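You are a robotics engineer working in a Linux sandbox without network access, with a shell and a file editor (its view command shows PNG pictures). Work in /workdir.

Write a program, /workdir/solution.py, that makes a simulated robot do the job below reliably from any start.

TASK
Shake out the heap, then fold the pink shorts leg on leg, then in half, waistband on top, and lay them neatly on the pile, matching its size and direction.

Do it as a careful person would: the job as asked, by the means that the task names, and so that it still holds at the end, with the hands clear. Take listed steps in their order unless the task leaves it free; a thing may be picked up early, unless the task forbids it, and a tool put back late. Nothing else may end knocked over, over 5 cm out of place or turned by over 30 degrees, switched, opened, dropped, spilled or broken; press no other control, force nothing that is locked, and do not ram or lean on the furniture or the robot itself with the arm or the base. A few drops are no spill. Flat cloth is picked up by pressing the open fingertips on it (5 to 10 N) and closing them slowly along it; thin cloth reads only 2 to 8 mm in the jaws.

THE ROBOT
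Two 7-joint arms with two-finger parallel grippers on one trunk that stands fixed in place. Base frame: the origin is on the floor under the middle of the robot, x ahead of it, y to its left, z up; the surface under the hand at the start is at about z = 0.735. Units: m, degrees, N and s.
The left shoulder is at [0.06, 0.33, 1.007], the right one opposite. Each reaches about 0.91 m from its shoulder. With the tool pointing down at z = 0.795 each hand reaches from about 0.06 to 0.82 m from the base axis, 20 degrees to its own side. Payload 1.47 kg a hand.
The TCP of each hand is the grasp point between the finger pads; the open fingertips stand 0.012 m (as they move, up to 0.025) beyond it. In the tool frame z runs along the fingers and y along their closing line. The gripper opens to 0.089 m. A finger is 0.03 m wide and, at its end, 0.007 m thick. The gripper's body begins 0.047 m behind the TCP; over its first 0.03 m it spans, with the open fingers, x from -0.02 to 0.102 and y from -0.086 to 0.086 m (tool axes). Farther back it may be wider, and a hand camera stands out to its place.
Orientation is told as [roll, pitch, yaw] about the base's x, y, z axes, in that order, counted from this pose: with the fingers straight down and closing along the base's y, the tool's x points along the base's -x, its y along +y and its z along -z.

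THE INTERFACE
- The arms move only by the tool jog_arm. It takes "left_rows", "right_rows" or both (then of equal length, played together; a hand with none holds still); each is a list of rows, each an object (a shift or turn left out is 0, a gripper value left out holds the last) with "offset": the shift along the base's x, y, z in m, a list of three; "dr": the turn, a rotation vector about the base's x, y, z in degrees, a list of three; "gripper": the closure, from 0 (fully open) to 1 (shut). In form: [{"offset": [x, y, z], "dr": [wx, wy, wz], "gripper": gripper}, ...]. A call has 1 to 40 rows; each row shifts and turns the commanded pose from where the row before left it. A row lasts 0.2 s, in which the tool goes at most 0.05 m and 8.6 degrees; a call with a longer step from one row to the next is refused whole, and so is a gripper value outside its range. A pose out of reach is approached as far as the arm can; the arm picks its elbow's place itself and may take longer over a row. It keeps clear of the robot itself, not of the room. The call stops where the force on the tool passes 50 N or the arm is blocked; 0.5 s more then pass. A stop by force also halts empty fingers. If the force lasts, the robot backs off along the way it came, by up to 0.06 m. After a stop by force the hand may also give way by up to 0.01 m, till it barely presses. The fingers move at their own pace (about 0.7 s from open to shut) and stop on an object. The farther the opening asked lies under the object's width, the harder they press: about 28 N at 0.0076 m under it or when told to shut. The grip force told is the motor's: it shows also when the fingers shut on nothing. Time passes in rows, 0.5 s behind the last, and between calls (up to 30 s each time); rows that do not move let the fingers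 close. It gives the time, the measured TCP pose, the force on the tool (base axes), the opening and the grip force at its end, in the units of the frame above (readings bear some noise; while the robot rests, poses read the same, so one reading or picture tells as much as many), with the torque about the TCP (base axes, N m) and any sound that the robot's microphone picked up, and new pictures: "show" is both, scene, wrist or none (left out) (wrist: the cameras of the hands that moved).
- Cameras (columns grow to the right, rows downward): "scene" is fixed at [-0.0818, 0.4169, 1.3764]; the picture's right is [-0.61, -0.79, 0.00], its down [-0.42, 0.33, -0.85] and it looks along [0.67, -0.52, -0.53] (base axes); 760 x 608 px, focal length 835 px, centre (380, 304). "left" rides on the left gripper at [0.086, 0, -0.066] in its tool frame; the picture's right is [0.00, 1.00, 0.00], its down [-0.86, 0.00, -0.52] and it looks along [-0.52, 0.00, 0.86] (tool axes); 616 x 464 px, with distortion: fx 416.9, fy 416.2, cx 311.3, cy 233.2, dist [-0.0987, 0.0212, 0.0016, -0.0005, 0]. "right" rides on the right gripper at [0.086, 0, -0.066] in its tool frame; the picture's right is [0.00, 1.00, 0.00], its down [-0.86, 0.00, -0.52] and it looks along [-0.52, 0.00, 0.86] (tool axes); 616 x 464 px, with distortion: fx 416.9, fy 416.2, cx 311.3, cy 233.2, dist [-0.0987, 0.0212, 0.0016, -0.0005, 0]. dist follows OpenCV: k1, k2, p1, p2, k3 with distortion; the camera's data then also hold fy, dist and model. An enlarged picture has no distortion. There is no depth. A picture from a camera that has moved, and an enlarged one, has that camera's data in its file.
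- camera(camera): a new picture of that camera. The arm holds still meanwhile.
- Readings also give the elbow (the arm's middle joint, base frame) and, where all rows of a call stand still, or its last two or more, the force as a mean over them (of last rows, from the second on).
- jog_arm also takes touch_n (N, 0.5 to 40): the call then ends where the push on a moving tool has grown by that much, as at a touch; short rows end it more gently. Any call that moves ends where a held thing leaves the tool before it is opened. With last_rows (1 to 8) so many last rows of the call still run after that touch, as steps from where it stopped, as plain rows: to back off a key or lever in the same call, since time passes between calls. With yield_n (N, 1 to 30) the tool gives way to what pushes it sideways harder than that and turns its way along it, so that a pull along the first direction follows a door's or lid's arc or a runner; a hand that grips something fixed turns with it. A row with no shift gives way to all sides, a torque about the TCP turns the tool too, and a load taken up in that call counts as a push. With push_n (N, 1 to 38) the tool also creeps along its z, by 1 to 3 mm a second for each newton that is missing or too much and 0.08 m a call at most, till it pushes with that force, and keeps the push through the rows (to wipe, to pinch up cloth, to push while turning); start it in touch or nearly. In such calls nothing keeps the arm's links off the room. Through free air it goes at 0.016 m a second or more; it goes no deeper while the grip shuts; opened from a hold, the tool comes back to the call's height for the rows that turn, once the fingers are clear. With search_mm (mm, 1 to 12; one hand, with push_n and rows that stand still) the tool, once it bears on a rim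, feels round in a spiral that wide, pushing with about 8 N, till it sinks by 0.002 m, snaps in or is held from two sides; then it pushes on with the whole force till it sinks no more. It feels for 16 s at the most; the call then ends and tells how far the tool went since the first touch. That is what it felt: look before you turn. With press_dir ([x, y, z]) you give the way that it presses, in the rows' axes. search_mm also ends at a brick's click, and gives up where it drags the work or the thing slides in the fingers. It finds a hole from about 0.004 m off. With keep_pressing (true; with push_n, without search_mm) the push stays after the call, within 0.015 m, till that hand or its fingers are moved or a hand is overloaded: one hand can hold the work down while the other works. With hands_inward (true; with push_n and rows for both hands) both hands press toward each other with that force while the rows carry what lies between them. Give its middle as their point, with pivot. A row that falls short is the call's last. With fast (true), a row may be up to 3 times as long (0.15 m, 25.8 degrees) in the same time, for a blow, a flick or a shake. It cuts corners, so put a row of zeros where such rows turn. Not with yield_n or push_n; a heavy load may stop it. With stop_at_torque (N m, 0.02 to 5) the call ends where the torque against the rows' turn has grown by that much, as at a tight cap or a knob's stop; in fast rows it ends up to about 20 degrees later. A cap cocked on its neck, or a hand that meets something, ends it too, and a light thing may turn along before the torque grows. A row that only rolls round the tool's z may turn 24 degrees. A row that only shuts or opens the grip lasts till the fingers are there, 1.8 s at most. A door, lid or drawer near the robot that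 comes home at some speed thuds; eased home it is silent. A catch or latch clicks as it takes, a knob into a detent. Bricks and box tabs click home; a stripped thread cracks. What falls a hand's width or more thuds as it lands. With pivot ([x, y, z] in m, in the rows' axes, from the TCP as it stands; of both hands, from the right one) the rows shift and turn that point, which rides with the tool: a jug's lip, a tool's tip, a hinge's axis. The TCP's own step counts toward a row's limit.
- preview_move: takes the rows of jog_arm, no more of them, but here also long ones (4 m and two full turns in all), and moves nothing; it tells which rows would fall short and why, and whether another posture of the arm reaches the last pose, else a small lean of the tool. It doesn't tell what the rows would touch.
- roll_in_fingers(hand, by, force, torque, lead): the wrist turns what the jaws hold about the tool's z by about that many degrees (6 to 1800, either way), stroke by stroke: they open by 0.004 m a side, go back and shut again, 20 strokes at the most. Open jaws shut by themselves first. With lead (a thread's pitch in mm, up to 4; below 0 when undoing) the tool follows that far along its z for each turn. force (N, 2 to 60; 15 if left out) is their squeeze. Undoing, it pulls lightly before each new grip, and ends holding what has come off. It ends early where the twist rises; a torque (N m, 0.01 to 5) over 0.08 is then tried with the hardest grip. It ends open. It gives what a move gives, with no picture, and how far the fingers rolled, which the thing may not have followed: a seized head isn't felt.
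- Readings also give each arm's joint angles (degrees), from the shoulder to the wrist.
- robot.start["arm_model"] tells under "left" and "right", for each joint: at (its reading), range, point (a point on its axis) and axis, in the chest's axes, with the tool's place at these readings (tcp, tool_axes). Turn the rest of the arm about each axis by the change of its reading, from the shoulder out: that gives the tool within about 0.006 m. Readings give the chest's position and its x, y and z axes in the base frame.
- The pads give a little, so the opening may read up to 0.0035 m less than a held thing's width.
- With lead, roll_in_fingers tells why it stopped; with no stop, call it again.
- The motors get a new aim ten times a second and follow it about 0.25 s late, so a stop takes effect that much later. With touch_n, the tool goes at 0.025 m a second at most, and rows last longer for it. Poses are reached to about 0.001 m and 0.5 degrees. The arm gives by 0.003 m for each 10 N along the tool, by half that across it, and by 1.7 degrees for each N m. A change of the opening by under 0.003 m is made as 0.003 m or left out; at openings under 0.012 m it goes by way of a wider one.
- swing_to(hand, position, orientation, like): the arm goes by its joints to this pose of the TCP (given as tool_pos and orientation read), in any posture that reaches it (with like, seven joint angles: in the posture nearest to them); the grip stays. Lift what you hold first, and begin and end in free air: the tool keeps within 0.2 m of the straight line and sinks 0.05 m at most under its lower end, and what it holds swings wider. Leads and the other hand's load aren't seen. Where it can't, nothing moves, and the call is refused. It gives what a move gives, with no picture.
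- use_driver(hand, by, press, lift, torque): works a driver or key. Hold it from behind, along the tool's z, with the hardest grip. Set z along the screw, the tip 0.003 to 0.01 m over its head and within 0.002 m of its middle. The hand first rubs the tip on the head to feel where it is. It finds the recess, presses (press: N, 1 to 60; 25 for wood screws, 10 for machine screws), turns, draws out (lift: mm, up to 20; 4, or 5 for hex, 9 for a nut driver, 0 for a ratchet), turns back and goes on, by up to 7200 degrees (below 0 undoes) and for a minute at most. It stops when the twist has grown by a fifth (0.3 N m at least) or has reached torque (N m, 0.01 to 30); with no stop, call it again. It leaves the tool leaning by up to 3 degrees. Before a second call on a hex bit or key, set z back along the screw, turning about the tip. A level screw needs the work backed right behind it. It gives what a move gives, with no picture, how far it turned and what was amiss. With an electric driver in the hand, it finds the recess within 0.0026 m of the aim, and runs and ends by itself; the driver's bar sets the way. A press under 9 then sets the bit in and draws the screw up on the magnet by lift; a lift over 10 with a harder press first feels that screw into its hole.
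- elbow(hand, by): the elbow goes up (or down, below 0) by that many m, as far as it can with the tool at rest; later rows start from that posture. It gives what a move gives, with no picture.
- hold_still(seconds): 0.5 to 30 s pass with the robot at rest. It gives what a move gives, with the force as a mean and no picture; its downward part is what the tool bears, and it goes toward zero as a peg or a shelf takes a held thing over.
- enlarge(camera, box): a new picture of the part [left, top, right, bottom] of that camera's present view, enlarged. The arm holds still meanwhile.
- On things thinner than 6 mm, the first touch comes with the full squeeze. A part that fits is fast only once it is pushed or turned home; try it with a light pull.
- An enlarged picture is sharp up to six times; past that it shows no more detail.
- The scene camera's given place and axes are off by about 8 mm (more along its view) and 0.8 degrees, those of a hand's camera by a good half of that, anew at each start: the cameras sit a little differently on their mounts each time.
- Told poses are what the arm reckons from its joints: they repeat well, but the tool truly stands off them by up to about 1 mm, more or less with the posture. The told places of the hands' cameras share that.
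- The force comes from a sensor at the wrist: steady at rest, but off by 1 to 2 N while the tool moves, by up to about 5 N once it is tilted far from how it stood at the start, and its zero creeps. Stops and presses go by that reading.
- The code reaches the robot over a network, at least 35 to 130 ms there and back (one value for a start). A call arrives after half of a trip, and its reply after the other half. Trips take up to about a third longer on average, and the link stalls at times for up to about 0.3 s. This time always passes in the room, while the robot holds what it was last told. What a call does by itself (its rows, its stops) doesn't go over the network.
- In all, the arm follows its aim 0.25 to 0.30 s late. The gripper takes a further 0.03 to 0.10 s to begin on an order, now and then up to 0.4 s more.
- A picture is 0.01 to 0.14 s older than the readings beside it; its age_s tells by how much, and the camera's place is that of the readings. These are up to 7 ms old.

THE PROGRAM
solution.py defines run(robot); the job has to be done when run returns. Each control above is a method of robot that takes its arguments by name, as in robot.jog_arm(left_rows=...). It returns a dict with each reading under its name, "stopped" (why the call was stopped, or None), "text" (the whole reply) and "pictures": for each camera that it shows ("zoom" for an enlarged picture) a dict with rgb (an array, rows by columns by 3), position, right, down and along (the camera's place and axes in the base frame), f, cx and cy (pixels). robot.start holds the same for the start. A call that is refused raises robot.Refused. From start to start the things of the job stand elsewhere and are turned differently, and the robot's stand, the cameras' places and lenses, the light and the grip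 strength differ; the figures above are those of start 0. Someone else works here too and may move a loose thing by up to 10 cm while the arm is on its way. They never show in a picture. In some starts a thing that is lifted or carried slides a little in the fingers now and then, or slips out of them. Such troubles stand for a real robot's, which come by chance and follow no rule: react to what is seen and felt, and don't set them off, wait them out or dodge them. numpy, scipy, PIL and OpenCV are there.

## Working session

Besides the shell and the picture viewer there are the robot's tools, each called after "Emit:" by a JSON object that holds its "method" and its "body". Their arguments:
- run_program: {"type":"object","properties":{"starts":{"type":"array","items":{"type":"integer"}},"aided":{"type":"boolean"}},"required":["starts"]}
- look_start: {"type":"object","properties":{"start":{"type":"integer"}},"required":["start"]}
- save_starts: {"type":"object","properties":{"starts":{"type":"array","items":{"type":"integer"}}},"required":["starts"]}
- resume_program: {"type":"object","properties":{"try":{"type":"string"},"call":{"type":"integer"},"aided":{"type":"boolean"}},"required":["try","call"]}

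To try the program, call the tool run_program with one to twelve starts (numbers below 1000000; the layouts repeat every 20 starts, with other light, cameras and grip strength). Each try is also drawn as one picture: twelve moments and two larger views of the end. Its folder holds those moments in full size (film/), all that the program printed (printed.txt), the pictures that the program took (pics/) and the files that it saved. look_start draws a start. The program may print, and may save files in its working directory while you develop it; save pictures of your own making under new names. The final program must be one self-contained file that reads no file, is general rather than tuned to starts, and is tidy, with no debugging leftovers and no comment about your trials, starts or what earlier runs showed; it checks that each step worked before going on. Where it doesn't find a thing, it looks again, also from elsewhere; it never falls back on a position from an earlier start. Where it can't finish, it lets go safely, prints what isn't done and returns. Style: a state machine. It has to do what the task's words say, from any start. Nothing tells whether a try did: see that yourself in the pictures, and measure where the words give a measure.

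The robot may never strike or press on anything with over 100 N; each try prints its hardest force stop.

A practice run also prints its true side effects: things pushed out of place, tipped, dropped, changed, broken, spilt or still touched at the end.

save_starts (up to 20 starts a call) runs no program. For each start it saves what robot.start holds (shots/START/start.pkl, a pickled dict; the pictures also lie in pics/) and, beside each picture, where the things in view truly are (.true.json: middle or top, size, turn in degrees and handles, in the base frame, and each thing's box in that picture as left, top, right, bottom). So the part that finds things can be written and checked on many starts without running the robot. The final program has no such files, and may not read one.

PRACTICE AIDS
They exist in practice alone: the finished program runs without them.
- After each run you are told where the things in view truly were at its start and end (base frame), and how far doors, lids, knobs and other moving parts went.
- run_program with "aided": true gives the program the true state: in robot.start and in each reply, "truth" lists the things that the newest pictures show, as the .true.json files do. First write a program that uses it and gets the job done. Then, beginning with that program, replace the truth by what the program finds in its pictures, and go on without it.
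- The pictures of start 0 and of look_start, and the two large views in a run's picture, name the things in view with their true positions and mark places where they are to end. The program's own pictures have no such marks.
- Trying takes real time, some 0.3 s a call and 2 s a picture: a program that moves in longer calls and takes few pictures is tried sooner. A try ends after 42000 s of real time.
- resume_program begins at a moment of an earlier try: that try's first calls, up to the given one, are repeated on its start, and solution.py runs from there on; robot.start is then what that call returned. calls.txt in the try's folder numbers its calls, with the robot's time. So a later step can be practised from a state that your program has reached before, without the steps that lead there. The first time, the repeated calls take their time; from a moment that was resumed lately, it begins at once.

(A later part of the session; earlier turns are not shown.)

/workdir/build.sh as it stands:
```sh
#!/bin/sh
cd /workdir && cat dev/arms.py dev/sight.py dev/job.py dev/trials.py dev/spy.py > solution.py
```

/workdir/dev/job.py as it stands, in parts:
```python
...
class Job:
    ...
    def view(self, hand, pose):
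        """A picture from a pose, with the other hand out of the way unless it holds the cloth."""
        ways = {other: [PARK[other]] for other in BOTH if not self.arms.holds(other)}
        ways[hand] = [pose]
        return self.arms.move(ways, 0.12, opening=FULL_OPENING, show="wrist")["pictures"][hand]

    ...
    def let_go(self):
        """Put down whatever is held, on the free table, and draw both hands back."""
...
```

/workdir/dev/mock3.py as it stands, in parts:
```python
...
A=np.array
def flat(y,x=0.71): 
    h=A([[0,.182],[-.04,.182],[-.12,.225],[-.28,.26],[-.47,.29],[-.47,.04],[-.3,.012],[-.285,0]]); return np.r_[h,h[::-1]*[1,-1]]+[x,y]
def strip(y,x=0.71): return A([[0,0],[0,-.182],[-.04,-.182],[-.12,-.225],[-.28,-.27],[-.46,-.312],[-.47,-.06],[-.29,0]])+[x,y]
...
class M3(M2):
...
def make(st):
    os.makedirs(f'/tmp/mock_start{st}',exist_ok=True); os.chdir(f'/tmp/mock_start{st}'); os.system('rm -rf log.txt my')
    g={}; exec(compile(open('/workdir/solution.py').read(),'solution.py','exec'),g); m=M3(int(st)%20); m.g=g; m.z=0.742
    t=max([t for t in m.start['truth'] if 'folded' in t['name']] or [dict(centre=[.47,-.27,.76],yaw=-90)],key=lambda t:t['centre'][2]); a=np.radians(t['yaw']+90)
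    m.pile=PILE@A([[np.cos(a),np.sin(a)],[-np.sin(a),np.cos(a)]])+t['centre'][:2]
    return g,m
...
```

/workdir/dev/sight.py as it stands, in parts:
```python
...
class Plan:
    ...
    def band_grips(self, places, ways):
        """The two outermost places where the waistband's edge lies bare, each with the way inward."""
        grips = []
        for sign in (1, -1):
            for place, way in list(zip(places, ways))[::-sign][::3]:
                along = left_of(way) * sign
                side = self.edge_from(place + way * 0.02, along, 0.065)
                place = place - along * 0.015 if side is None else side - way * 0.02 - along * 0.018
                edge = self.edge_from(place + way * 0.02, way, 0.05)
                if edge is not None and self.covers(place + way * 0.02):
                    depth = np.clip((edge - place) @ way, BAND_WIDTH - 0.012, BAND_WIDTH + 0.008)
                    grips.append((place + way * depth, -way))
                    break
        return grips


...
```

```bash
cd /workdir; cat dev/job.py
```

```text
TABLE_VIEW = camera_pose(LEFT, [0.355, 0.33, 1.485])
TAIL_VIEW = camera_pose(RIGHT, [0.36, 0.06, 1.25], [0, 0.15, -1])
PILE_VIEW = camera_pose(RIGHT, [0.38, -0.10, 1.46])
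SPARE_VIEWS = [(RIGHT, PILE_VIEW), (RIGHT, camera_pose(RIGHT, [0.36, -0.22, 1.44], [0.12, 0, -1])),
               (LEFT, camera_pose(LEFT, [0.355, 0.45, 1.45], [0.1, 0.2, -1]))]

# Pinches to try in turn: the opening, and how far outside the place the outer pad starts.
EDGE_BITES = [(0.042, 0.008), (0.057, -0.01), (0.07, 0.012)]
HEAP_BITES = [(0.06, 0.0), (0.075, -0.018), (0.085, 0.004)]
PLEAT_BITES = [(0.06, 0.03), (0.075, 0.0375), (0.086, 0.043)]

# The hands' way (x, z) from where the hanging cloth first meets the table.
WIDE_LAY = [(0.17, 1.16), (0.20, 1.10), (0.33, 1.04), (0.50, 0.93)]
WAIST_LAY = [(0.18, 1.25), (0.30, 1.15), (0.48, 0.98)]

TIME_LIMIT = 400
REDO_LIMIT = 200
TRIAL = {}


class Job:
    """The state machine. Each state is a method that returns the next one, or None at the end."""

    def __init__(self, robot):
        self.arms = Arms(robot)
        self.pile = self.plan = self.flat = self.strip = None
        self.tip = self.grips = self.up = self.gap = None
        self.shakes = self.rounds = self.waist_tries = self.hem_tries = 0
        self.faults = ["they aren't folded and laid on the pile"]

    def run(self):
        state = self.unwind
        while state and self.arms.readings["t"] < TIME_LIMIT:
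            print(state.__name__)
            try:
                state = state()
            except (Setback, self.arms.robot.Refused) as trouble:
                print(f"Setback in {state.__name__}: {trouble}")
                self.let_go()
                state = self.look if self.pile else self.find_pile
        if state:
            self.let_go()
        print("Not done with the shorts: " + "; ".join(self.faults) if self.faults else "The shorts are on the pile.")

    def may_redo(self):
        return self.arms.readings["t"] < REDO_LIMIT

    # Seeing

    def view(self, hand, pose):
        """A picture from a pose, with the other hand out of the way unless it holds the cloth."""
        ways = {other: [PARK[other]] for other in BOTH if not self.arms.holds(other)}
        ways[hand] = [pose]
        return self.arms.move(ways, 0.12, opening=FULL_OPENING, show="wrist")["pictures"][hand]

    def chart(self, hand, picture, height=CLOTH, detail=0.0007):
        """A plan of the pink cloth in a picture, sharpened by enlargements to `detail` metres a pixel."""
        pictures, pink = [picture], largest_patch(is_pink(picture["rgb"]))
        if pink.any():
            size = vec(*pink.shape[::-1])
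            tile = size * detail * picture["f"] / (picture["position"][2] - height)
            box = cv2.boundingRect(pink)
            first, last = vec(*box[:2]) - 12, vec(*box[:2]) + box[2:] + 12 - tile
            counts = 1 + np.ceil(np.maximum(last - first, 0) / (tile - 16)).astype(int)
            for column in np.linspace(first[0], last[0], counts[0]):
                for row in np.linspace(first[1], last[1], counts[1]):
                    corner = np.clip([column, row], 0, size - tile)
                    pictures.append(self.arms.zoom(hand, [*corner, *(corner + tile)]))
        return Plan(pictures, height)

    def search(self, views, read):
        """What `read` makes of the first view that shows the thing."""
        for hand, pose in views[:-1]:
            try:
                return read(hand, self.view(hand, pose))
            except Setback as trouble:
                print(f"Looking again: {trouble}")
        return read(views[-1][0], self.view(*views[-1]))

    def glance(self, hand, pose):
        return Plan([self.view(hand, pose)], CLOTH)

    # Handling

    def pinch_pose(self, hand, grip, opening, gap, swivel):
        """The pose for a pinch at an edge, turned by up to `swivel` where that spares a lean."""
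        edge, inward, near = grip
        options = []
        for turn in np.linspace(-swivel, swivel, 7):
            way = bearing(heading(inward) + turn)
            middle = edge + way * (opening / 2 - gap)
            yaw = near + wrap(heading(way) - 90 - near, 180)
            pose = reach(hand, *(middle + way * 0.012), TABLE + 0.03, yaw, lean=left_of(way))
            lean = np.linalg.norm(pose[4:])
            pose[:2] = middle - axes_of(pose)[:2, 2] * 0.025 + unit(pose[4:]) * min(lean / 8, 1) * 0.012
            options.append((lean + 0.3 * abs(turn) + 3000 * overreach(hand, pose), pose, way))
        return min(options, key=lambda option: option[0])[1:]

    def pinch(self, grips, bites, swivel=0, thickness=0.0):
        """Press the open fingertips on the cloth and close them along it, till they hold `thickness`.

        A grip is (place, way into the cloth, yaw to stay near). At an edge the inner pad stays
        where it is, and the outer one sweeps the cloth against it."""
        arms = self.arms
        for opening, gap in bites:
            ways, rows = {}, {}
            on_pile = [hand for hand, grip in grips.items() if self.pile.is_under(grip[0] + grip[1] * 0.02, 0.025)]
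            for hand, grip in grips.items():
                pose, way = self.pinch_pose(hand, grip, opening, gap, swivel)
                low = tips_at(pose, opening, PILE_TOP + 0.016 if hand in on_pile else TABLE + 0.011)
                above, here = reach(hand, *low[:2], 0.86, low[3], low[4:]), arms.pose(hand)
                clear = reach(hand, min(low[0], 0.46), (here[1] + low[1]) / 2, 1.04, (here[3] + low[3]) / 2)
                ways[hand] = [clear if here[2] > 1.1 else vec(*here[:2], max(here[2], 0.8), *here[3:]), above, low]
                sweep = [*(way * (opening / 2 - 0.003) / 6 * (bites is EDGE_BITES)), 0.0]
                rows[hand] = [{}] * (14 if on_pile else 5)
                rows[hand] += [{"gripper": closure(opening * k / 6), "offset": sweep} for k in range(5, -1, -1)] + [{}]
            arms.move(ways, [0.12, 0.1, 0.04], opening=opening)
            arms.jog(rows, push_n=7, press_dir=[0, 0, -1])
            grips = {hand: grip for hand, grip in grips.items()
                     if not arms.holds(hand) or arms.opening(hand) < thickness}
            if not grips:
                return
            arms.set_opening(grips, opening)
        raise Setback("the fingers caught too little cloth")

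    def pinch_pair(self, left, right, near):
        """Pinch two edges so that neither wrist has far to turn when the hands come side by side."""
        turn = wrap(90 - heading(left[0] - right[0]))
        self.pinch({LEFT: (*left, near[0] - turn / 2), RIGHT: (*right, near[1] - turn / 2)}, EDGE_BITES, swivel=45)

    def check_hold(self, hands=BOTH):
        if not all(self.arms.holds(hand) for hand in hands):
            raise Setback("the cloth slipped out of the fingers")

    def release(self, outward, height=TABLE + 0.011, stroke=0.04):
        """Open, and leave by skimming outward, which lays over what stood up in the jaws."""
        arms, ways = self.arms, {}
        arms.set_opening(outward, 0.04)
        for hand, way in outward.items():
            here = arms.pose(hand)
            end = tips_at(reach(hand, *(here[:2] + way * stroke), *here[2:4], here[4:]), 0.04, height)
            ways[hand] = [end, reach(hand, *end[:2], height + 0.13, end[3], end[4:])]
        arms.move(ways, [0.015, 0.045])

    def carry(self, way, step, **options):
        """Move both hands through pairs of poses."""
        self.arms.move({hand: [pair[hand] for pair in way] for hand in BOTH}, step, **options)
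        self.check_hold()

    def turn_over(self, ends, height, lead=None):
        """Carry corners in low arcs to places just above the cloth; each end is (place, turn)."""
        tracks = {}
        for hand, (place, turn) in ends.items():
            here = self.arms.pose(hand)
            end = tips_at(reach(hand, *place, TABLE + 0.035, here[3] + turn, lean=vec(1, 0)), 0.004, TABLE + 0.013)
            tracks[hand] = []
            for phase in np.linspace(0, 1, 16)[1:-1]:
                share = ((1 - np.cos(np.pi * phase)) / 2) ** (0.65 if hand == lead else 1)
                pose = shifted(here + (end - here) * share, z=height * np.sin(np.pi * phase))
                tracks[hand].append(reach(hand, *pose[:4], pose[4:]))
            tracks[hand] += [shifted(end, z=0.006), end]
        self.arms.play(tracks)
        self.check_hold(ends)

    def shake_and_trail(self):
        """Hang the shorts from the left hand, shake them and lay them out in a line toward the left."""
        arms, y = self.arms, max(self.pile.left_edge + 0.06, 0.03)
        here = arms.pose(LEFT)
        arms.move({LEFT: [reach(LEFT, *here[:2], here[2] + 0.06, here[3], here[4:]), reach(LEFT, 0.4, 0.25, 1.15),
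                          reach(LEFT, 0.37, y + 0.1, 1.48)]}, [0.04, 0.1, 0.1])
        self.check_hold([LEFT])
        top = reach(LEFT, 0.37, y, 1.485)
        arms.play({LEFT: [shifted(top, z=z) for z in (-0.02, -0.13, -0.01, -0.13, -0.01, -0.13, 0, 0)]})
        way = [reach(LEFT, 0.37, y + s, 1.485 - s * 0.96) for s in (0.15, 0.35, 0.7)]
        arms.move({LEFT: way + [reach(LEFT, 0.37, y + 0.77, TABLE + 0.05)]}, [0.06, 0.075, 0.075, 0.045])
        self.check_hold([LEFT])

    def shake_and_lay(self, middle, lay):
        """Lift the shorts with both hands, pull them taut, shake them and lay them away from the robot.

        `middle` gives the y of the middle between the hands for a distance between them."""
        arms = self.arms
        start = {hand: arms.pose(hand) for hand in BOTH}
        span = start[LEFT][:2] - start[RIGHT][:2]
        width = np.linalg.norm(span) - 0.015
        yaw = {hand: side * np.clip(side * (start[hand][3] + wrap(90 - heading(span))), 60, 280)
               for hand, side in SIDE.items()}

        def pair(x, z, tilt=0.0):
            return {hand: reach(hand, x, middle(width) + side * width / 2, z, yaw[hand], (tilt, 0))
                    for hand, side in SIDE.items()}

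        high, stretch = pair(0.34, 1.27), np.clip(0.74 - width, 0.005, 0.18)
        high[LEFT][4:] = reach(LEFT, *shifted(high[LEFT], y=stretch)[:3])[4:]
        lifted = {hand: reach(hand, *pose[:2], pose[2] + 0.06, pose[3], pose[4:]) for hand, pose in start.items()}
        self.carry([lifted, pair(0.42, 1.03), high], [0.04, 0.09, 0.09])
        arms.move({LEFT: [shifted(arms.pose(LEFT), y=stretch)]}, 0.005, touch_n=2.5)
        width = arms.pose(LEFT)[1] - arms.pose(RIGHT)[1] - 0.003
        self.carry([pair(0.32, 1.29), pair(0.39, 1.24)] * 3 + [pair(0.32, 1.29)], [0.06] + [0.12] * 6)
        down = {hand: tips_at(pose, 0.004, TABLE + 0.012) for hand, pose in pair(0.68, TABLE + 0.04, 15).items()}
        way = [pair(x, z, max(0.0, 40 * (x - 0.3))) for x, z in lay + [(0.65, TABLE + 0.08)]]
        self.carry(way + [down], [0.06] + [0.046] * len(lay) + [0.03])

    def lay_wide(self):
        """Lay the shorts out between two far corners, which bares the waistband."""
        edge = self.pile.left_edge
        self.shake_and_lay(lambda width: max(0.05, edge + (0.07 if width > 0.55 else 0.13)) + width / 2, WIDE_LAY)
        self.release({LEFT: bearing(70), RIGHT: bearing(-50)})

    def let_go(self):
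        """Put down whatever is held, on the free table, and draw both hands back."""
        arms = self.arms

        def withdraw(hand):
            arms.set_opening([hand], 0.06)
            here = arms.pose(hand)
            above = reach(hand, *here[:2], max(here[2], TABLE + 0.15), here[3], here[4:])
            arms.move({hand: [above, PARK[hand]]}, [0.04, 0.1])

        def put_down(hands):
            poses = {hand: arms.pose(hand) for hand in hands}
            shift = vec(0.45, 0.27) - np.mean([pose[:2] for pose in poses.values()], axis=0)
            arms.move({hand: [reach(hand, *(pose[:2] + shift), z, pose[3]) for z in (max(pose[2], 1.1), TABLE + 0.11)]
                       for hand, pose in poses.items()})

        holding = [hand for hand in BOTH if arms.holds(hand) and arms.pose(hand)[2] > TABLE + 0.16]
        steps = [(withdraw, hand) for hand in BOTH if hand not in holding]
        steps += [(put_down, holding)] * bool(holding) + [(withdraw, hand) for hand in holding]
        for step, hands in steps:
            try:
                step(hands)
            except (Setback, arms.robot.Refused) as trouble:
                print(f"Setback while letting go: {trouble}")

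    # States

    def unwind(self):
        """Turn both wrists the way that their joints allow."""
        self.arms.move({hand: [vec(*PARK[hand][:3], 90 * side, 0, 0)] for hand, side in SIDE.items()}, 0.1)
        return self.find_pile

    def find_pile(self):
        self.pile = self.search(SPARE_VIEWS[:2], lambda hand, picture: Pile(picture))
        return self.look

    def look(self):
        """See how the shorts lie, and choose the next step by it."""
        self.plan = plan = self.search([(LEFT, TABLE_VIEW)] + SPARE_VIEWS, self.chart)
        self.arms.untwist()
        self.arms.tuck_elbow()
        if not self.shakes or plan.area < 0.105:
            return self.shake_heap
        self.flat = flat = Flat(plan)
        if (flat.is_spread() and abs(heading(flat.up)) < 12 and within(flat.top[0], 0.66, 0.77)
                and within(flat.crotch[1], self.pile.left_edge + 0.315, 0.38)):
            return self.spread_legs
        seam, ways = plan.band()
        self.grips = plan.band_grips(seam, ways)
        if len(self.grips) == 2 and dist(self.grips[0][0], self.grips[1][0]) > 0.235 and self.waist_tries < 3:
            return self.take_waist
        if np.ptp(plan.outline[:, 1]) > 0.56 and np.ptp(plan.outline[:, 0]) > 0.3 and self.hem_tries < 2:
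            return self.take_hems
        self.tip = plan.sharpest_tip(seam)
        return self.take_tip if self.rounds % 2 else self.shake_heap

    def shake_heap(self):
        """Shake the shorts out by any edge."""
        plan = self.plan
        edge = plan.farthest(bearing((20, 100, 60, 150)[self.shakes % 4]))
        if edge[0] > 0.72 or edge[1] < self.pile.left_edge + 0.05:
            edge = plan.farthest(bearing(90))
        self.shakes += 1
        inward = plan.inward(edge)
        self.pinch({LEFT: (edge + inward * 0.025 * self.pile.is_under(edge, 0.03), inward, 180)}, HEAP_BITES, swivel=45)
        self.shake_and_trail()
        self.release({LEFT: vec(0, 1)}, TABLE + 0.025, 0.03)
        self.plan = self.glance(LEFT, TABLE_VIEW)
        self.tip = self.plan.farthest(vec(0, -1))
        return self.take_tip

    def take_tip(self):
        """Hang the shorts by a corner, so that the opposite one trails last."""
        self.rounds += 1
        self.waist_tries = self.hem_tries = 0
        self.pinch({LEFT: (self.tip, self.plan.inward(self.tip), 180)}, EDGE_BITES, swivel=45)
        self.shake_and_trail()
        return self.take_tail

    def take_tail(self):
        """Take the trailing corner too. A short trail means that the left hand holds no far corner."""
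        self.plan = self.glance(RIGHT, TAIL_VIEW)
        self.tip = self.plan.farthest(vec(0, -1))
        if dist(self.tip, self.arms.pose(LEFT)[:2]) < 0.53 and self.rounds % 3:
            self.release({LEFT: vec(0, 1)}, TABLE + 0.025, 0.03)
            self.arms.move({hand: [PARK[hand]] for hand in BOTH}, 0.1)
            return self.take_tip
        self.pinch({RIGHT: (self.tip, self.plan.inward(self.tip), -180)}, EDGE_BITES, swivel=45)
        self.lay_wide()
        return self.look

    def take_hems(self):
        """Lay the shorts out anew by both outer hem corners.

        A notch in the far edge is the crotch, between the hems. A straight far edge is a diagonal,
        and the hem of the leg that hangs from its waist corner is nearest to the robot."""
        self.hem_tries += 1
        plan = self.plan
        left, right = (plan.farthest(bearing(65 * side)) for side in SIDE.values())
        middle, near = (left + right) / 2, plan.farthest(vec(-1, 0))
        if plan.covers(middle) or dist(plan.nearest(middle), middle) < 0.04:
            left, right = (left, near) if near[1] < middle[1] else (near, right)
        self.pinch_pair((left, plan.inward(left)), (right, plan.inward(right)), (180, -180))
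        self.lay_wide()
        return self.look

    def take_waist(self):
        """Shake the shorts out by both ends of the waistband and lay them flat."""
        self.waist_tries += 1
        right, left = sorted(self.grips, key=lambda grip: heading(grip[0] + vec(0.3, 0)))
        self.pinch_pair(left, right, (160, -160 if dist(left[0], right[0]) > 0.265 else -200))
        self.shake_and_lay(lambda width: max(0.27, self.pile.left_edge + 0.35), WAIST_LAY)
        self.release({hand: vec(1, 0) for hand in BOTH}, stroke=0.05)
        return self.look

    def spread_legs(self):
        """Draw the hems apart till the legs lie smooth, each as wide of the middle as the pile is wide."""
        flat, arms = self.flat, self.arms
        self.up = up = unit(flat.up + unit(flat.top - flat.crotch))
        grips, places = {}, {}
        for hand, side in SIDE.items():
            seam = unit(flat.waist[hand] - flat.hem[hand])
            edge = self.plan.nearest(flat.hem[hand] + seam * 0.02 + left_of(seam) * side * 0.02)
            grips[hand] = (edge, -left_of(seam) * side, REST_YAW[hand])
            aside = self.pile.size[1] + 0.003 - abs((flat.waist[hand] - flat.top) @ left_of(up))
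            drop = np.sqrt((dist(edge, flat.waist[hand]) - 0.005) ** 2 - aside ** 2)
            places[hand] = flat.waist[hand] + left_of(up) * side * aside - up * drop
        self.pinch(grips, EDGE_BITES, swivel=15)
        here = {hand: arms.pose(hand) for hand in BOTH}
        ends = {hand: tips_at(reach(hand, *places[hand], *here[hand][2:4], here[hand][4:]), 0.004, TABLE + 0.011)
                for hand in BOTH}
        self.carry([{hand: shifted((here[hand] + ends[hand]) / 2, z=0.012) for hand in BOTH}, ends], 0.012)
        self.release({RIGHT: -left_of(up)}, stroke=TRIAL.get("skim", 0.02))
        self.gap = (places[LEFT] + places[RIGHT]) / 2 + up * TRIAL.get("ahead", 0.04) + left_of(up) * 0.004
        return self.hand_over

    def hand_over(self):
        """Bring the left hem between the legs, where the right hand can reach it."""
        self.arms.move({RIGHT: [vec(0.36, -0.05, 0.9, -180, 0, 0)]}, 0.1)
        self.turn_over({LEFT: (self.gap, 32)}, 0.09)
        self.release({LEFT: -left_of(self.up)}, stroke=0.025)
        return self.fold_legs

    def fold_legs(self):
        """Lay the left leg on the right one, by its waist corner and its hem corner."""
        plan, up, left = self.glance(LEFT, TABLE_VIEW), self.up, left_of(self.up)
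        flat = Flat(plan)
        seam = unit(flat.waist[LEFT] - self.gap)
        inward, inside = left_of(seam), self.gap + left_of(seam) * 0.015 + seam * 0.005
        side = plan.edge_from(inside, -inward, 0.06) if plan.covers(inside) else None
        hem = None if side is None else plan.edge_from(side + inward * 0.012, -seam, 0.07)
        if hem is None:
            raise Setback("the hem's corner doesn't lie between the legs")
        self.pinch({LEFT: (flat.waist[LEFT] - up * 0.02 + left * 0.002, -left, 180),
                    RIGHT: (hem + seam * 0.02 - inward * 0.012, inward, -180)}, EDGE_BITES)
        lower_seam = unit(flat.waist[RIGHT] - flat.hem[RIGHT])
        self.turn_over({LEFT: (flat.waist[RIGHT] - up * 0.015 + left * 0.017, 0),
                        RIGHT: (flat.hem[RIGHT] + lower_seam * 0.02 + left_of(lower_seam) * 0.018,
                                wrap(heading(lower_seam) - heading(seam)))}, 0.1, lead=RIGHT)
        self.release({hand: -left for hand in BOTH}, TABLE + TRIAL.get("skim_z", 0.015), 0.035)
        return self.check_strip

    def check_strip(self):
        """See that leg lies on leg, and where the pile is now."""
        self.arms.move({LEFT: [reach(LEFT, 0.5, 0.35, 0.98)], RIGHT: [PARK[RIGHT]]}, 0.1)
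        self.pile, self.plan = self.search(SPARE_VIEWS[:2], lambda hand, picture: (
            Pile(picture), self.chart(hand, picture, CLOTH + 0.003)))
        self.strip = Strip(self.plan, self.up)
        if (self.strip.is_folded() and self.strip.is_even() and not TRIAL.pop("redo_strip", 0)) or not self.may_redo():
            return self.fold_in_half
        self.arms.move({RIGHT: [PARK[RIGHT]]}, 0.1)
        return self.shake_heap

    def fold_in_half(self):
        """Lift the shorts where they are to fold, and lay them on the pile with the waistband on top."""
        strip, pile, arms = self.strip, self.pile, self.arms
        depth, yaw = pile.size[0] - 0.014, {LEFT: 266, RIGHT: -90}
        offsets = {LEFT: 0.04, RIGHT: strip.edges(depth)[1] - TRIAL.get("inset", 0.022)}
        self.pinch({hand: (strip.place(depth, offsets[hand]), -strip.up, yaw[hand]) for hand in BOTH},
                   PLEAT_BITES, thickness=0.005)
        offsets[RIGHT] = offsets[LEFT] + dist(*(arms.pose(hand)[:2] for hand in BOTH))

        def pair(place, z, up, tilt=0.0):
            return {hand: reach(hand, *(place - left_of(up) * offsets[hand]), z,
                                min(yaw[hand] + heading(up), yaw[LEFT]), up * tilt) for hand in BOTH}

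        start, up = strip.place(depth, 0), bearing(heading(pile.up) - 1)
        end = pile.middle + left_of(up) * (strip.width / 2 - 0.008) - up * (pile.size[0] / 2 - 0.038)
        self.carry([pair(start, 0.9, strip.up), pair(start, 1.07, strip.up, 10)], 0.04)
        arms.tuck_elbow()
        self.carry([pair((start + end + up * 0.26) / 2, 1.08, up, 25), pair(end + up * 0.26, 1.055, up, 42)], 0.04)
        arms.tuck_elbow()
        self.carry([pair(end + up * 0.19, 0.995, up, 35), pair(end + up * 0.03, 0.84, up, 5)], [0.03, 0.035])
        down = {hand: tips_at(pose, 0.008, PILE_TOP + 0.018) for hand, pose in pair(end, PILE_TOP + 0.04, up).items()}
        self.carry([down], 0.012, touch_n=12)
        self.release({hand: -up for hand in BOTH}, PILE_TOP + 0.02, TRIAL.get("last_skim", 0.035))
        return self.check_result

    def check_result(self):
        """Measure the shorts against the pile, and begin again if they aren't neat."""
        self.arms.move({LEFT: [reach(LEFT, 0.42, 0.2, 1.0, 230)], RIGHT: [reach(RIGHT, 0.42, -0.25, 1.0, -130)]}, 0.1)
        self.plan = self.chart(RIGHT, self.view(RIGHT, PILE_VIEW), PILE_TOP + 0.014, 0.0006)
        self.faults = self.pile.faults(self.plan) + TRIAL.pop("redo_result", [])
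        if not self.faults or not self.may_redo():
            return None
        print("Beginning again: " + "; ".join(self.faults))
        self.faults = ["they aren't folded and laid on the pile"]
        self.arms.move({RIGHT: [PARK[RIGHT]]}, 0.1)
        return self.shake_heap
```

```bash
cd /workdir; cat dev/mock.py dev/mock3.py dev/spy.py dev/trials.py dev/lib.py
```

```text
"""Offline stand-in: kinematics only, to catch coding slips and check reach/clearance."""
import sys, pickle, json, numpy as np, os
sys.path.insert(0,'/workdir/dev')
from scipy.spatial.transform import Rotation as Rot
from kin import M
R0=np.diag([-1.,1,-1])
def fkj(h,q):
    m=M[h]; R=np.eye(3); t=np.array([0,0,1.007]); pts=[]; ax=[]
    for p,a,q0,qi in zip(m['point'],m['axis'],m['at'],q):
        p=np.array(p); a=np.array(a)/np.linalg.norm(a); pts.append(R@p+t); ax.append(R@a)
        th=np.radians(qi-q0); Kx=np.array([[0,-a[2],a[1]],[a[2],0,-a[0]],[-a[1],a[0],0]]); r=np.eye(3)+np.sin(th)*Kx+(1-np.cos(th))*Kx@Kx
        t=R@(p-r@p)+t; R=R@r
    return np.array(pts),np.array(ax),R@np.array(m['tcp'])+t,R@np.array(m['tool_axes']).T
def ik(h,q,p,Q,it=40):
    q=np.array(q,float); lo,hi=np.array(M[h]['range']).T
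    for _ in range(it):
        pts,ax,t,R=fkj(h,q); e=np.r_[p-t,0.3*Rot.from_matrix(Q@R.T).as_rotvec()]
        if np.linalg.norm(e)<2e-4: break
        J=np.vstack([np.cross(ax,t-pts).T,0.3*ax.T]); dq=np.degrees(J.T@np.linalg.solve(J@J.T+4e-4*np.eye(6),e))
        if _<3:
            g=np.r_[np.cross(ax[:3],pts[3]-pts[:3])[:,2],0,0,0,0]; dq=dq+25*(g-np.linalg.pinv(J)@J@g)
        q=np.clip(q+dq*min(1,10/np.abs(dq).max()),lo,hi)
    return q,np.linalg.norm(e),pts
class Mock:
    class Refused(Exception): pass
    def __init__(s,st):
        s.start=pickle.load(open(f'/workdir/shots/{st}/start.pkl','rb')); s.start['truth']=json.load(open(f'/workdir/shots/{st}/pics/000_scene.true.json'))['things']
        s.d=dict(s.start); s.n=0; s.T={}
        s.p={h:np.array(s.d[h+'_tool_pos']) for h in ('left','right')}; s.R={h:Rot.from_euler('xyz',s.d[h+'_orientation'],degrees=True).as_matrix()@R0 for h in s.p}; s.q={h:s.d[h+'_joint angles'] for h in s.p}
    def jog_arm(s,left_rows=None,right_rows=None,fast=False,show=None,**kw):
        s.n+=1; bad={}
        for h,rows in (('left',left_rows),('right',right_rows)):
            if rows is None: continue
            assert 1<=len(rows)<=40
            for i,r in enumerate(rows):
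                d=np.array(r.get('offset',[0,0,0])); w=np.array(r.get('dr',[0,0,0])); k=3 if fast else 1
                assert np.linalg.norm(d)<=0.05*k and np.linalg.norm(w)<=8.6*k,(s.n,r)
                s.p[h]=s.p[h]+d; s.R[h]=Rot.from_rotvec(w,degrees=True).as_matrix()@s.R[h]
                s.q[h],e,pts=ik(h,s.q[h],s.p[h],s.R[h])
                if e>0.003: bad[h+' reach']=(i,round(e,3),s.p[h].round(2),s.q[h].round())
                for x in (pts[5],pts[6],pts[5]+(pts[6]-pts[5])@s.R[h][:,:2]@s.R[h][:,:2].T,s.p[h]+s.R[h]@[0.086,0,-0.066]):
                    if np.hypot(max(0.62-x[0],0),max(1.33-x[2],x[2]-1.37,0))<0.075: bad[h+' shelf']=(i,x.round(2))
                if pts[3][1]<-0.40: bad[h+' elbow']=(i,pts[3].round(2))
                if 'gripper' in r: s.d[h+'_grip_width']=max(0.004,0.089*(1-r['gripper']))
            s.T[h]=s.p[h]; s.d[h+'_tool_pos']=s.p[h].round(4).tolist(); s.d[h+'_orientation']=Rot.from_matrix(s.R[h]@R0).as_euler('xyz',degrees=True).round(1).tolist(); s.d[h+'_joint angles']=list(s.q[h]); s.d[h+'_elbow']=pts[3].tolist()
        s.d['t']+=0.5+0.2*len(left_rows or right_rows)
        if bad: print(s.n,bad)
        r=dict(s.d); r['text']=''; r['pictures']={c:s.pict(c) for c in ('left','right')} if show else {}
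        return r
    def pict(s,c):
        p=dict(s.start['pictures'][c]); im=np.full((464,616,3),(190,170,140),np.uint8); im[200:260,250:360]=(190,130,160); p['rgb']=im
        if c!='scene':
            C=s.R[c]@np.column_stack([[0,1,0],[-0.8563,0,-0.5165],[-0.5165,0,0.8563]]); p.update(position=s.p[c]+s.R[c]@[0.086,0,-0.066],right=C[:,0],down=C[:,1],along=C[:,2])
        return p
    def elbow(s,**kw): return dict(s.d,text='')
    def camera(s,camera): s.n+=1; return {'pictures':{camera:s.pict(camera)},'text':''}
    def enlarge(s,camera,box): s.n+=1; return {'pictures':{'zoom':s.pict(camera)},'text':''}
if __name__=='__main__':
    src=open('/workdir/solution.py').read()
    for st in sys.argv[1:]:
        os.makedirs(f'/tmp/mock_start{st}',exist_ok=True); os.chdir(f'/tmp/mock_start{st}'); os.system('rm -rf log.txt my')
        g={}; exec(compile(src,'solution.py','exec'),g); m=Mock(int(st)%20); g['run'](m); print('start',st,'t',m.d['t'],'calls',m.n)
"""Offline stand-in for job.py: kinematics, clearances, cloth drawn as a polygon by state."""
import sys; sys.path.insert(0,'/workdir/dev')
from mock2 import *
A=np.array
def flat(y,x=0.71): 
    h=A([[0,.182],[-.04,.182],[-.12,.225],[-.28,.26],[-.47,.29],[-.47,.04],[-.3,.012],[-.285,0]]); return np.r_[h,h[::-1]*[1,-1]]+[x,y]
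def strip(y,x=0.71): return A([[0,0],[0,-.182],[-.04,-.182],[-.12,-.225],[-.28,-.27],[-.46,-.312],[-.47,-.06],[-.29,0]])+[x,y]
PILE=A([[.133,.151],[.133,-.035],[.085,-.04],[.065,-.06],[.065,-.151],[-.133,-.125],[-.133,.151]])
class M3(M2):
    def pict(s,c):
        p=Mock.pict(s,c)
        if c!='scene':
            im=np.full((464,616,3),(190,170,140),np.uint8)
            for poly,z,col in ((s.pile,0.767,(130,160,200)),(s.poly,s.z,(190,130,160))):
                P=np.concatenate([np.linspace(a,b,8) for a,b in zip(poly,np.roll(poly,-1,0))])
                cv2.fillPoly(im,[(s.g['to_pixels'](p,P,z)*16).astype(np.int32)],col,cv2.LINE_AA,4)
            p['rgb']=im
        return p
def make(st):
    os.makedirs(f'/tmp/mock_start{st}',exist_ok=True); os.chdir(f'/tmp/mock_start{st}'); os.system('rm -rf log.txt my')
    g={}; exec(compile(open('/workdir/solution.py').read(),'solution.py','exec'),g); m=M3(int(st)%20); m.g=g; m.z=0.742
    t=max([t for t in m.start['truth'] if 'folded' in t['name']] or [dict(centre=[.47,-.27,.76],yaw=-90)],key=lambda t:t['centre'][2]); a=np.radians(t['yaw']+90)
    m.pile=PILE@A([[np.cos(a),np.sin(a)],[-np.sin(a),np.cos(a)]])+t['centre'][:2]
    return g,m
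if __name__=='__main__':
  for st in sys.argv[1:]:
    g,m=make(st); g['TRIAL'].update(g['TRIALS'].get(int(st),{})); j=g['Job'](g['Spy'](m)); print('=====',st)
    def S(f,poly=None):
        if poly is not None: m.poly=A(poly)
        n=getattr(j,f)(); print('--',f,m.n,round(m.d['t'],1),'->',n and n.__name__)
    S('unwind'); S('find_pile',[[.4,0],[.65,0],[.62,.2],[.4,.2]]); S('look'); S('shake_heap',[[.37,.1],[.5,.4],[.37,.75],[.3,.4]]); S('take_tip'); S('open_out')
    S('look',[[.67,.05],[.67,.7],[.33,.55],[.33,.2]]); j.grips=[(A([.33,.53]),A([1.,0])),(A([.33,.22]),A([1.,0]))]; S('take_waist')
    y=max(.27,j.pile_edge()+.345)
    if int(st)%2: S('look',flat(y)); j.grips=[(A([.71,y+.16]),A([-1.,0])),(A([.71,y-.16]),A([-1.,0]))]; S('take_waist')
    S('look',flat(y)); S('spread_legs'); S('fold_legs'); S('check_strip',strip(y)); S('fold_in_half'); m.z=0.777; S('check_result',m.pile)


import json, os, re, sys, time
SHOW = r'(spread_legs|hand_over|fold_legs|fold_in_half)\.(pinch|release|turn_over)|fold_in_half.carry'


class Spy:
    """Development wrapper: logs calls, saves pictures with truth."""
    def __init__(s, robot):
        s.r = robot; s.start = robot.start; s.Refused = robot.Refused; s.n = 0; s.t0 = time.time(); s.truth = None; s.piles = None
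        s.f = open('log.txt', 'a', buffering=1); os.makedirs('my', exist_ok=True); s.D = dict(robot.start)
        s.number = int(os.getcwd().split('start')[-1].split('_')[0]); s.note(robot.start)
    def log(s, *a): s.f.write(' '.join(str(v) for v in a) + '\n')
    def note(s, res):
        for th in res.get('truth') or []:
            if 'pink' in th.get('name', ''):
                s.truth = th; s.log('    truth', th['own_corners'], th['neck'], th['lies_open'], th['top_z'], {k: v for k, v in th.items() if k not in ('name', 'centre', 'corners', 'top_z', 'own_corners', 'lies_open', 'neck', 'box')})
        p = [th for th in res.get('truth') or [] if 'folded' in th.get('name', '')]
        if p:
            p = max(p, key=lambda t: t['centre'][2])
            if p['centre'][2] > 0.75:
                if s.piles is None or s.piles['centre'] != p['centre']: s.log('    pile', p['centre'], p['yaw'])
                s.piles = p
    def __getattr__(s, name):
        def call(**kw):
            f = sys._getframe(1); names = []
            while f and len(names) < 2:
                n = f.f_code.co_name
                if n not in ('jog', 'play', 'move', 'zoom', 'search', 'glance', 'lay_wide', 'pinch_pair', 'run', '<listcomp>', '<dictcomp>', '<genexpr>', '<lambda>'): names.append(n)
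                if n == 'run': break
                f = f.f_back
            tag = '.'.join(names[::-1])
            if name == 'jog_arm' and 'show' not in kw and re.search(SHOW, tag) and not (tag.endswith('pinch') and 'push_n' not in kw) and 'set_opening' not in tag: kw['show'] = 'wrist'
            res = getattr(s.r, name)(**kw); s.n += 1
            if name == 'preview_move': 
                if 'every row' not in res['text']: s.log('#%d PREVIEW %s' % (s.n, tag), res['text'][:300].replace('\n', '|'))
                return res
            s.D.update(res); D = s.D
            s.log('#%d %s %s t=%.1f real=%.0f' % (s.n, tag, '' if name == 'jog_arm' else name, D['t'], time.time() - s.t0), 'STOP ' + str(res['stopped'])[:150] if res.get('stopped') else '')
            if name not in ('camera', 'enlarge'):
                for h in BOTH:
                    q = pose_of(D[h + '_tool_pos'], Rotation.from_euler('xyz', D[h + '_orientation'], degrees=True).as_matrix() @ TOOL_DOWN, REST_YAW[h])
                    s.log('   ', h[0], D[h + '_tool_pos'], q[3:].round().astype(int).tolist(), 'w', D[h + '_grip_width'], 'F', D[h + '_wrist_force'], 'q', [int(v) for v in D[h + '_joint angles']], 'e', np.round(D[h + '_elbow'], 2).tolist())
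                for line in res['text'].split('\n'):
                    if ': [' not in line and not line.startswith(('t:', 'left_', 'right_', 'stop', 'truth', 'pictures')): s.log('    !', line[:250])
            s.note(res)
            for cam, p in (res.get('pictures') or {}).items():
                file = 'my/%03d_%s_%s' % (s.n, tag, cam)
                cv2.imwrite(file + '.png', p['rgb'][:, :, ::-1])
                d = {k: np.array(v).tolist() for k, v in p.items() if k != 'rgb'}; d['truth'] = s.truth; d['pile'] = s.piles
                d['hands'] = {h: D[h + '_tool_pos'] + D[h + '_orientation'] + [D[h + '_grip_width']] for h in BOTH}
                json.dump(d, open(file + '.json', 'w'))
            return res
        return call


def run(robot):
    import traceback
    spy = Spy(robot)
    TRIAL.update(TRIALS.get(spy.number, {})); spy.log('>> trial', TRIAL)
    job = Job(spy); last = [None]
    def say(*a):
        r = lambda v: np.round(v, 3).tolist()
        try:
            if last[0] == 'find_pile': spy.log('>> pile', r(job.pile.middle), round(heading(job.pile.up), 1), r(job.pile.size))
            if last[0] == 'look' and job.flat and job.flat.area > 0.2:
                f = job.flat; spy.log('>> flat', r([dist(*f.waist.values()), *((f.top - f.crotch) @ frame_of(f.up)), f.area] + [dist(p[h], q[h]) for p, q in ((f.waist, f.hem), (f.hem, f.inner_hem)) for h in BOTH]))
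            if last[0] == 'check_strip':
                t = job.strip; spy.log('>> strip', r([t.skew, t.length, t.width, t.plan.area, t.plan.creases(), t.edges(0.02)[1], t.edges(0.36)[0]]))
            if last[0] == 'check_result':
                p = job.pile.local(job.plan.outline); spy.log('>> result', r(p.min(0)), r(p.max(0)), r(np.ptp(p, axis=0) - job.pile.size), r([job.plan.area, job.plan.creases(), job.plan.longest_flap()]))
        except Exception as e: spy.log('>> spy', repr(e))
        last[0] = a[0]; spy.log('>>', *a)
    Job.run.__globals__['print'] = say
    try:
        job.run()
    except Exception:
        spy.log(traceback.format_exc())


TRIALS = {25: dict(skim_z=0.022), 26: dict(skim_z=0.022, last_skim=0.02), 27: dict(last_skim=0.02, inset=0.012), 28: dict(ahead=0.025, inset=0.012),
          29: dict(ahead=0.025, inset=0.03), 30: dict(skim=0.035), 31: dict(skim=0.035, inset=0.03), 32: dict(redo_strip=1), 33: dict(redo_result=['trial'])}
import sys,glob,os,json,time; sys.path.insert(0,'/workdir/dev')
from geo import load
exec(open('/workdir/dev/arms.py').read()); exec(open('/workdir/dev/sight.py').read())
def tiles(f):
    n=int(os.path.basename(f)[:3]); d=os.path.dirname(f); fs=[f]
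    while True:
        n+=1; g=glob.glob(f'{d}/{n:03d}_*zoom.png')+glob.glob(f'{d}/{n:03d}_tile_*.png')
        if not g: break
        fs.append(g[0])
    return [load(g) for g in fs]
def px(p): return tuple(int(round(v)) for v in to_cells(np.array(p[:2],float)))
def dot(im,p,c,r=5): cv2.circle(im,px(p),r,c,-1)
def seg(im,p,q,c,w=2): cv2.line(im,px(p),px(q),c,w)
def crop(im,label,x1=0.8,x0=0.16,y1=0.74,y0=-0.06,k=0.4):
    a=px((x1,y1)); b=px((x0,y0)); o=cv2.resize(im[a[1]:b[1],a[0]:b[0]],None,fx=k,fy=k,interpolation=cv2.INTER_AREA)
    for i,l in enumerate(label.split('\n')[::-1]): cv2.putText(o,l,(3,o.shape[0]-5-14*i),0,0.42,(0,255,0),1)
    return o
def name(f): return f.split('/')[1].replace('_start',':')+' '+os.path.basename(f)[:3]
def sheet(ims,cols,out='/tmp/a.jpg'):
    ims=list(ims)
    while len(ims)%cols: ims.append(ims[0]*0)
    cv2.imwrite(out,np.vstack([np.hstack(ims[i:i+cols]) for i in range(0,len(ims),cols)])[:,:,::-1])
```

```bash
cd /workdir; cat dev/mock2.py; sed -i 's/if edge is not None and self.covers(place + way \* 0.02):/if edge is not None:/' dev/sight.py; grep -n "if edge is not None" dev/sight.py; cat dev/t_b2.py
```

```text
"""Offline stand-in for e6-style programs: kinematics + clearances."""
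import sys, os, numpy as np, cv2, json, pickle
sys.path.insert(0,'/workdir/dev')
import mock
from mock import Mock, fkj
def segd(a,b,c,d):
    t=np.linspace(0,1,8)[:,None]; P=a+(b-a)*t; Q=c+(d-c)*t
    return np.linalg.norm(P[:,None]-Q[None],axis=2).min()
class M2(Mock):
    poly=np.array([[.69,.47],[.69,.11],[.41,.02],[.22,0],[.22,.24],[.41,.29],[.22,.34],[.22,.58],[.41,.56]])
    def jog_arm(s,**kw):
        r=super().jog_arm(**kw); L={}
        for h in ('left','right'):
            pts,ax,t,R=fkj(h,s.q[h]); L[h]=[pts[1],pts[3],pts[5],t-0.247*R[:,2],t-0.05*R[:,2]]
        d=min(segd(L['left'][i],L['left'][i+1],L['right'][j],L['right'][j+1]) for i in range(4) for j in range(4))
        if d<0.2 or max(s.q['left'][3],s.q['right'][3])>165: print(s.n,sys._getframe(4).f_code.co_name,'arms',round(d,3),'q4',round(s.q['left'][3]),round(s.q['right'][3]),s.p['left'].round(2),s.p['right'].round(2))
        return r
    def preview_move(s,**kw): return {'text':'ok'}
    def pict(s,c):
        p=super().pict(c)
        if c!='scene':
            im=np.full((464,616,3),(190,170,140),np.uint8); cv2.fillPoly(im,[s.g['to_pixels'](p,s.poly,0.74).astype(np.int32)],(190,130,160)); p['rgb']=im
        return p
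def setup(st):
    os.makedirs(f'/tmp/mock_start{st}',exist_ok=True); os.chdir(f'/tmp/mock_start{st}'); os.system('rm -rf log.txt my')
    g={}; exec(compile(open('/workdir/solution.py').read(),'solution.py','exec'),g); m=M2(int(st)%20); m.g=g
    return g,m
140:                if edge is not None:
import sys; sys.path.insert(0,'/workdir/dev')
from lib import *
ims=[]
for f in sys.argv[1:]:
    ps=tiles(f); P=Plan(ps,0.742); M,MW=P.band_marks(); B,W=P.band(); G=P.band_grips(B,W)
    im=P.rgb.copy()
    for m,w in zip(M,MW): seg(im,m,m+w*0.008,(0,255,255),1)
    for m,w in zip(B,W): seg(im,m,m+w*0.012,(255,255,0),1)
    if ps[0].get('truth'):
        for c in ps[0]['truth']['own_corners'][2:]: dot(im,c,(0,0,255))
    for p,d in G: seg(im,p,p+d*0.033,(255,0,0),5)
    ims.append(crop(im,name(f)+' %d'%len(B)+(' %.2f'%dist(G[0][0],G[1][0]) if len(G)==2 else ''),x0=0.22,x1=0.78,y1=0.76,y0=0.0,k=0.5))
sheet(ims,5)
```

```bash
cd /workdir
python3 - <<'E'
s=open('/workdir/dev/mock3.py').read()
i=s.index("if __name__=='__main__':")
s=s[:i]+'''def _swing(s,hand,position,orientation,like): 
    print('swing',hand,s.q[hand].round()); s.q[hand]=mock.ik(hand,like,s.p[hand],s.R[hand])[0]; s.d[hand+'_joint angles']=list(s.q[hand]); return dict(s.d,text='')
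M3.swing_to=_swing
if __name__=='__main__':
  for st in sys.argv[1:]:
    g,m=make(st); g['TRIAL'].update(g['TRIALS'].get(int(st),{})); j=g['Job'](g['Spy'](m)); print('=====',st)
    def S(f,poly=None):
        if poly is not None: m.poly=A(poly)
        n=getattr(j,f)(); print('--',f,m.n,round(m.d['t'],1),'->',n and n.__name__)
    S('unwind'); S('find_pile',[[.4,0],[.65,0],[.62,.2],[.4,.2]]); print(j.pile.middle,j.pile.left_edge)
    if int(st)%2:
        for h,p in g['SPARE_VIEWS']: j.view(h,p)
    S('look'); S('shake_heap',[[.37,.1],[.5,.4],[.37,.75],[.3,.4]]); S('take_tip'); S('take_tail')
    S('look',[[.67,.05],[.67,.7],[.33,.55],[.33,.2]]); S('take_hems'); S('look',[[.67,.05],[.67,.7],[.25,.55],[.33,.3]]); S('take_hems'); S('look',[[.67,.05],[.67,.7],[.33,.55],[.33,.2]])
    j.grips=[(A([.33,.53]),A([1.,0])),(A([.33,.22]),A([1.,0]))]; S('take_waist')
    y=max(.27,j.pile.left_edge+.35)
    if int(st)%2: S('look',flat(y)); j.grips=[(A([.71,y+.16]),A([-1.,0])),(A([.71,y-.16]),A([-1.,0]))]; S('take_waist')
    S('look',flat(y)); S('spread_legs'); S('hand_over'); gx,gy=j.gap
    S('fold_legs',[[.71,y-.182],[.71,y+.182],[.55,y+.2],[.3,y+.13],[gx-.015,gy],[.425,y+.005],[.41,y-.012],[.24,y-.06],[.25,y-.31],[.59,y-.225]]); S('check_strip',strip(y)); S('fold_in_half'); m.z=0.777; S('check_result',m.pile)
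    S('shake_heap',[[.37,.1],[.5,.4],[.37,.75],[.3,.4]]); j.let_go()
'''
open('/workdir/dev/mock3.py','w').write(s)
E
./build.sh; time python3 dev/mock3.py 6 21
```

```text
===== 6
-- unwind 1 1.5 -> find_pile
-- find_pile 2 3.0 -> look
[ 0.40978401 -0.23140121] -0.06999999999999995
-- look 4 4.3 -> shake_heap
-- shake_heap 12 22.3 -> take_tip
-- take_tip 17 36.2 -> take_tail
-- take_tail 26 57.5 -> look
-- look 31 59.4 -> take_hems
-- take_hems 39 84.4 -> look
-- look 44 86.3 -> take_hems
-- take_hems 52 110.3 -> look
-- look 57 112.2 -> take_tip
-- take_waist 65 137.0 -> look
-- look 70 138.7 -> spread_legs
72 spread_legs arms 0.364 q4 166 143 [0.26 0.54 0.77] [0.26 0.02 0.77]
-- spread_legs 75 148.0 -> hand_over
-- hand_over 79 154.6 -> fold_legs
81 move arms 0.141 q4 82 68 [0.69 0.45 0.77] [0.31 0.3  0.77]
82 fold_legs arms 0.133 q4 83 62 [0.69 0.43 0.77] [0.31 0.31 0.77]
-- fold_legs 85 168.0 -> check_strip
-- check_strip 89 170.4 -> fold_in_halfTraceback (most recent call last):
  File "/workdir/dev/mock3.py", line 43, in <module>
    S('fold_legs',[[.71,y-.182],[.71,y+.182],[.55,y+.2],[.3,y+.13],[gx-.015,gy],[.425,y+.005],[.41,y-.012],[.24,y-.06],[.25,y-.31],[.59,y-.225]]); S('check_strip',strip(y)); S('fold_in_half'); m.z=0.777; S('check_result',m.pile)
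                                                                                                                                                                              ~^^^^^^^^^^^^^^^^
  File "/workdir/dev/mock3.py", line 33, in S
    n=getattr(j,f)(); print('--',f,m.n,round(m.d['t'],1),'->',n and n.__name__)
  File "solution.py", line 905, in fold_in_half
    self.pinch({hand: (strip.place(depth, offsets[hand]), -strip.up, yaw[hand]) for hand in BOTH},
    ~~~~~~~~~~^^^^^^^^^^^^^^^^^^^^^^^^^^^^^^^^^^^^^^^^^^^^^^^^^^^^^^^^^^^^^^^^^^^^^^^^^^^^^^^^^^^^
               PLEAT_BITES, thickness=0.005)
               ^^^^^^^^^^^^^^^^^^^^^^^^^^^^^
  File "solution.py", line 641, in pinch
    raise Setback("the fingers caught too little cloth")
Setback: the fingers caught too little cloth

real	0m7.335s
user	0m6.727s
sys	0m0.481s
```

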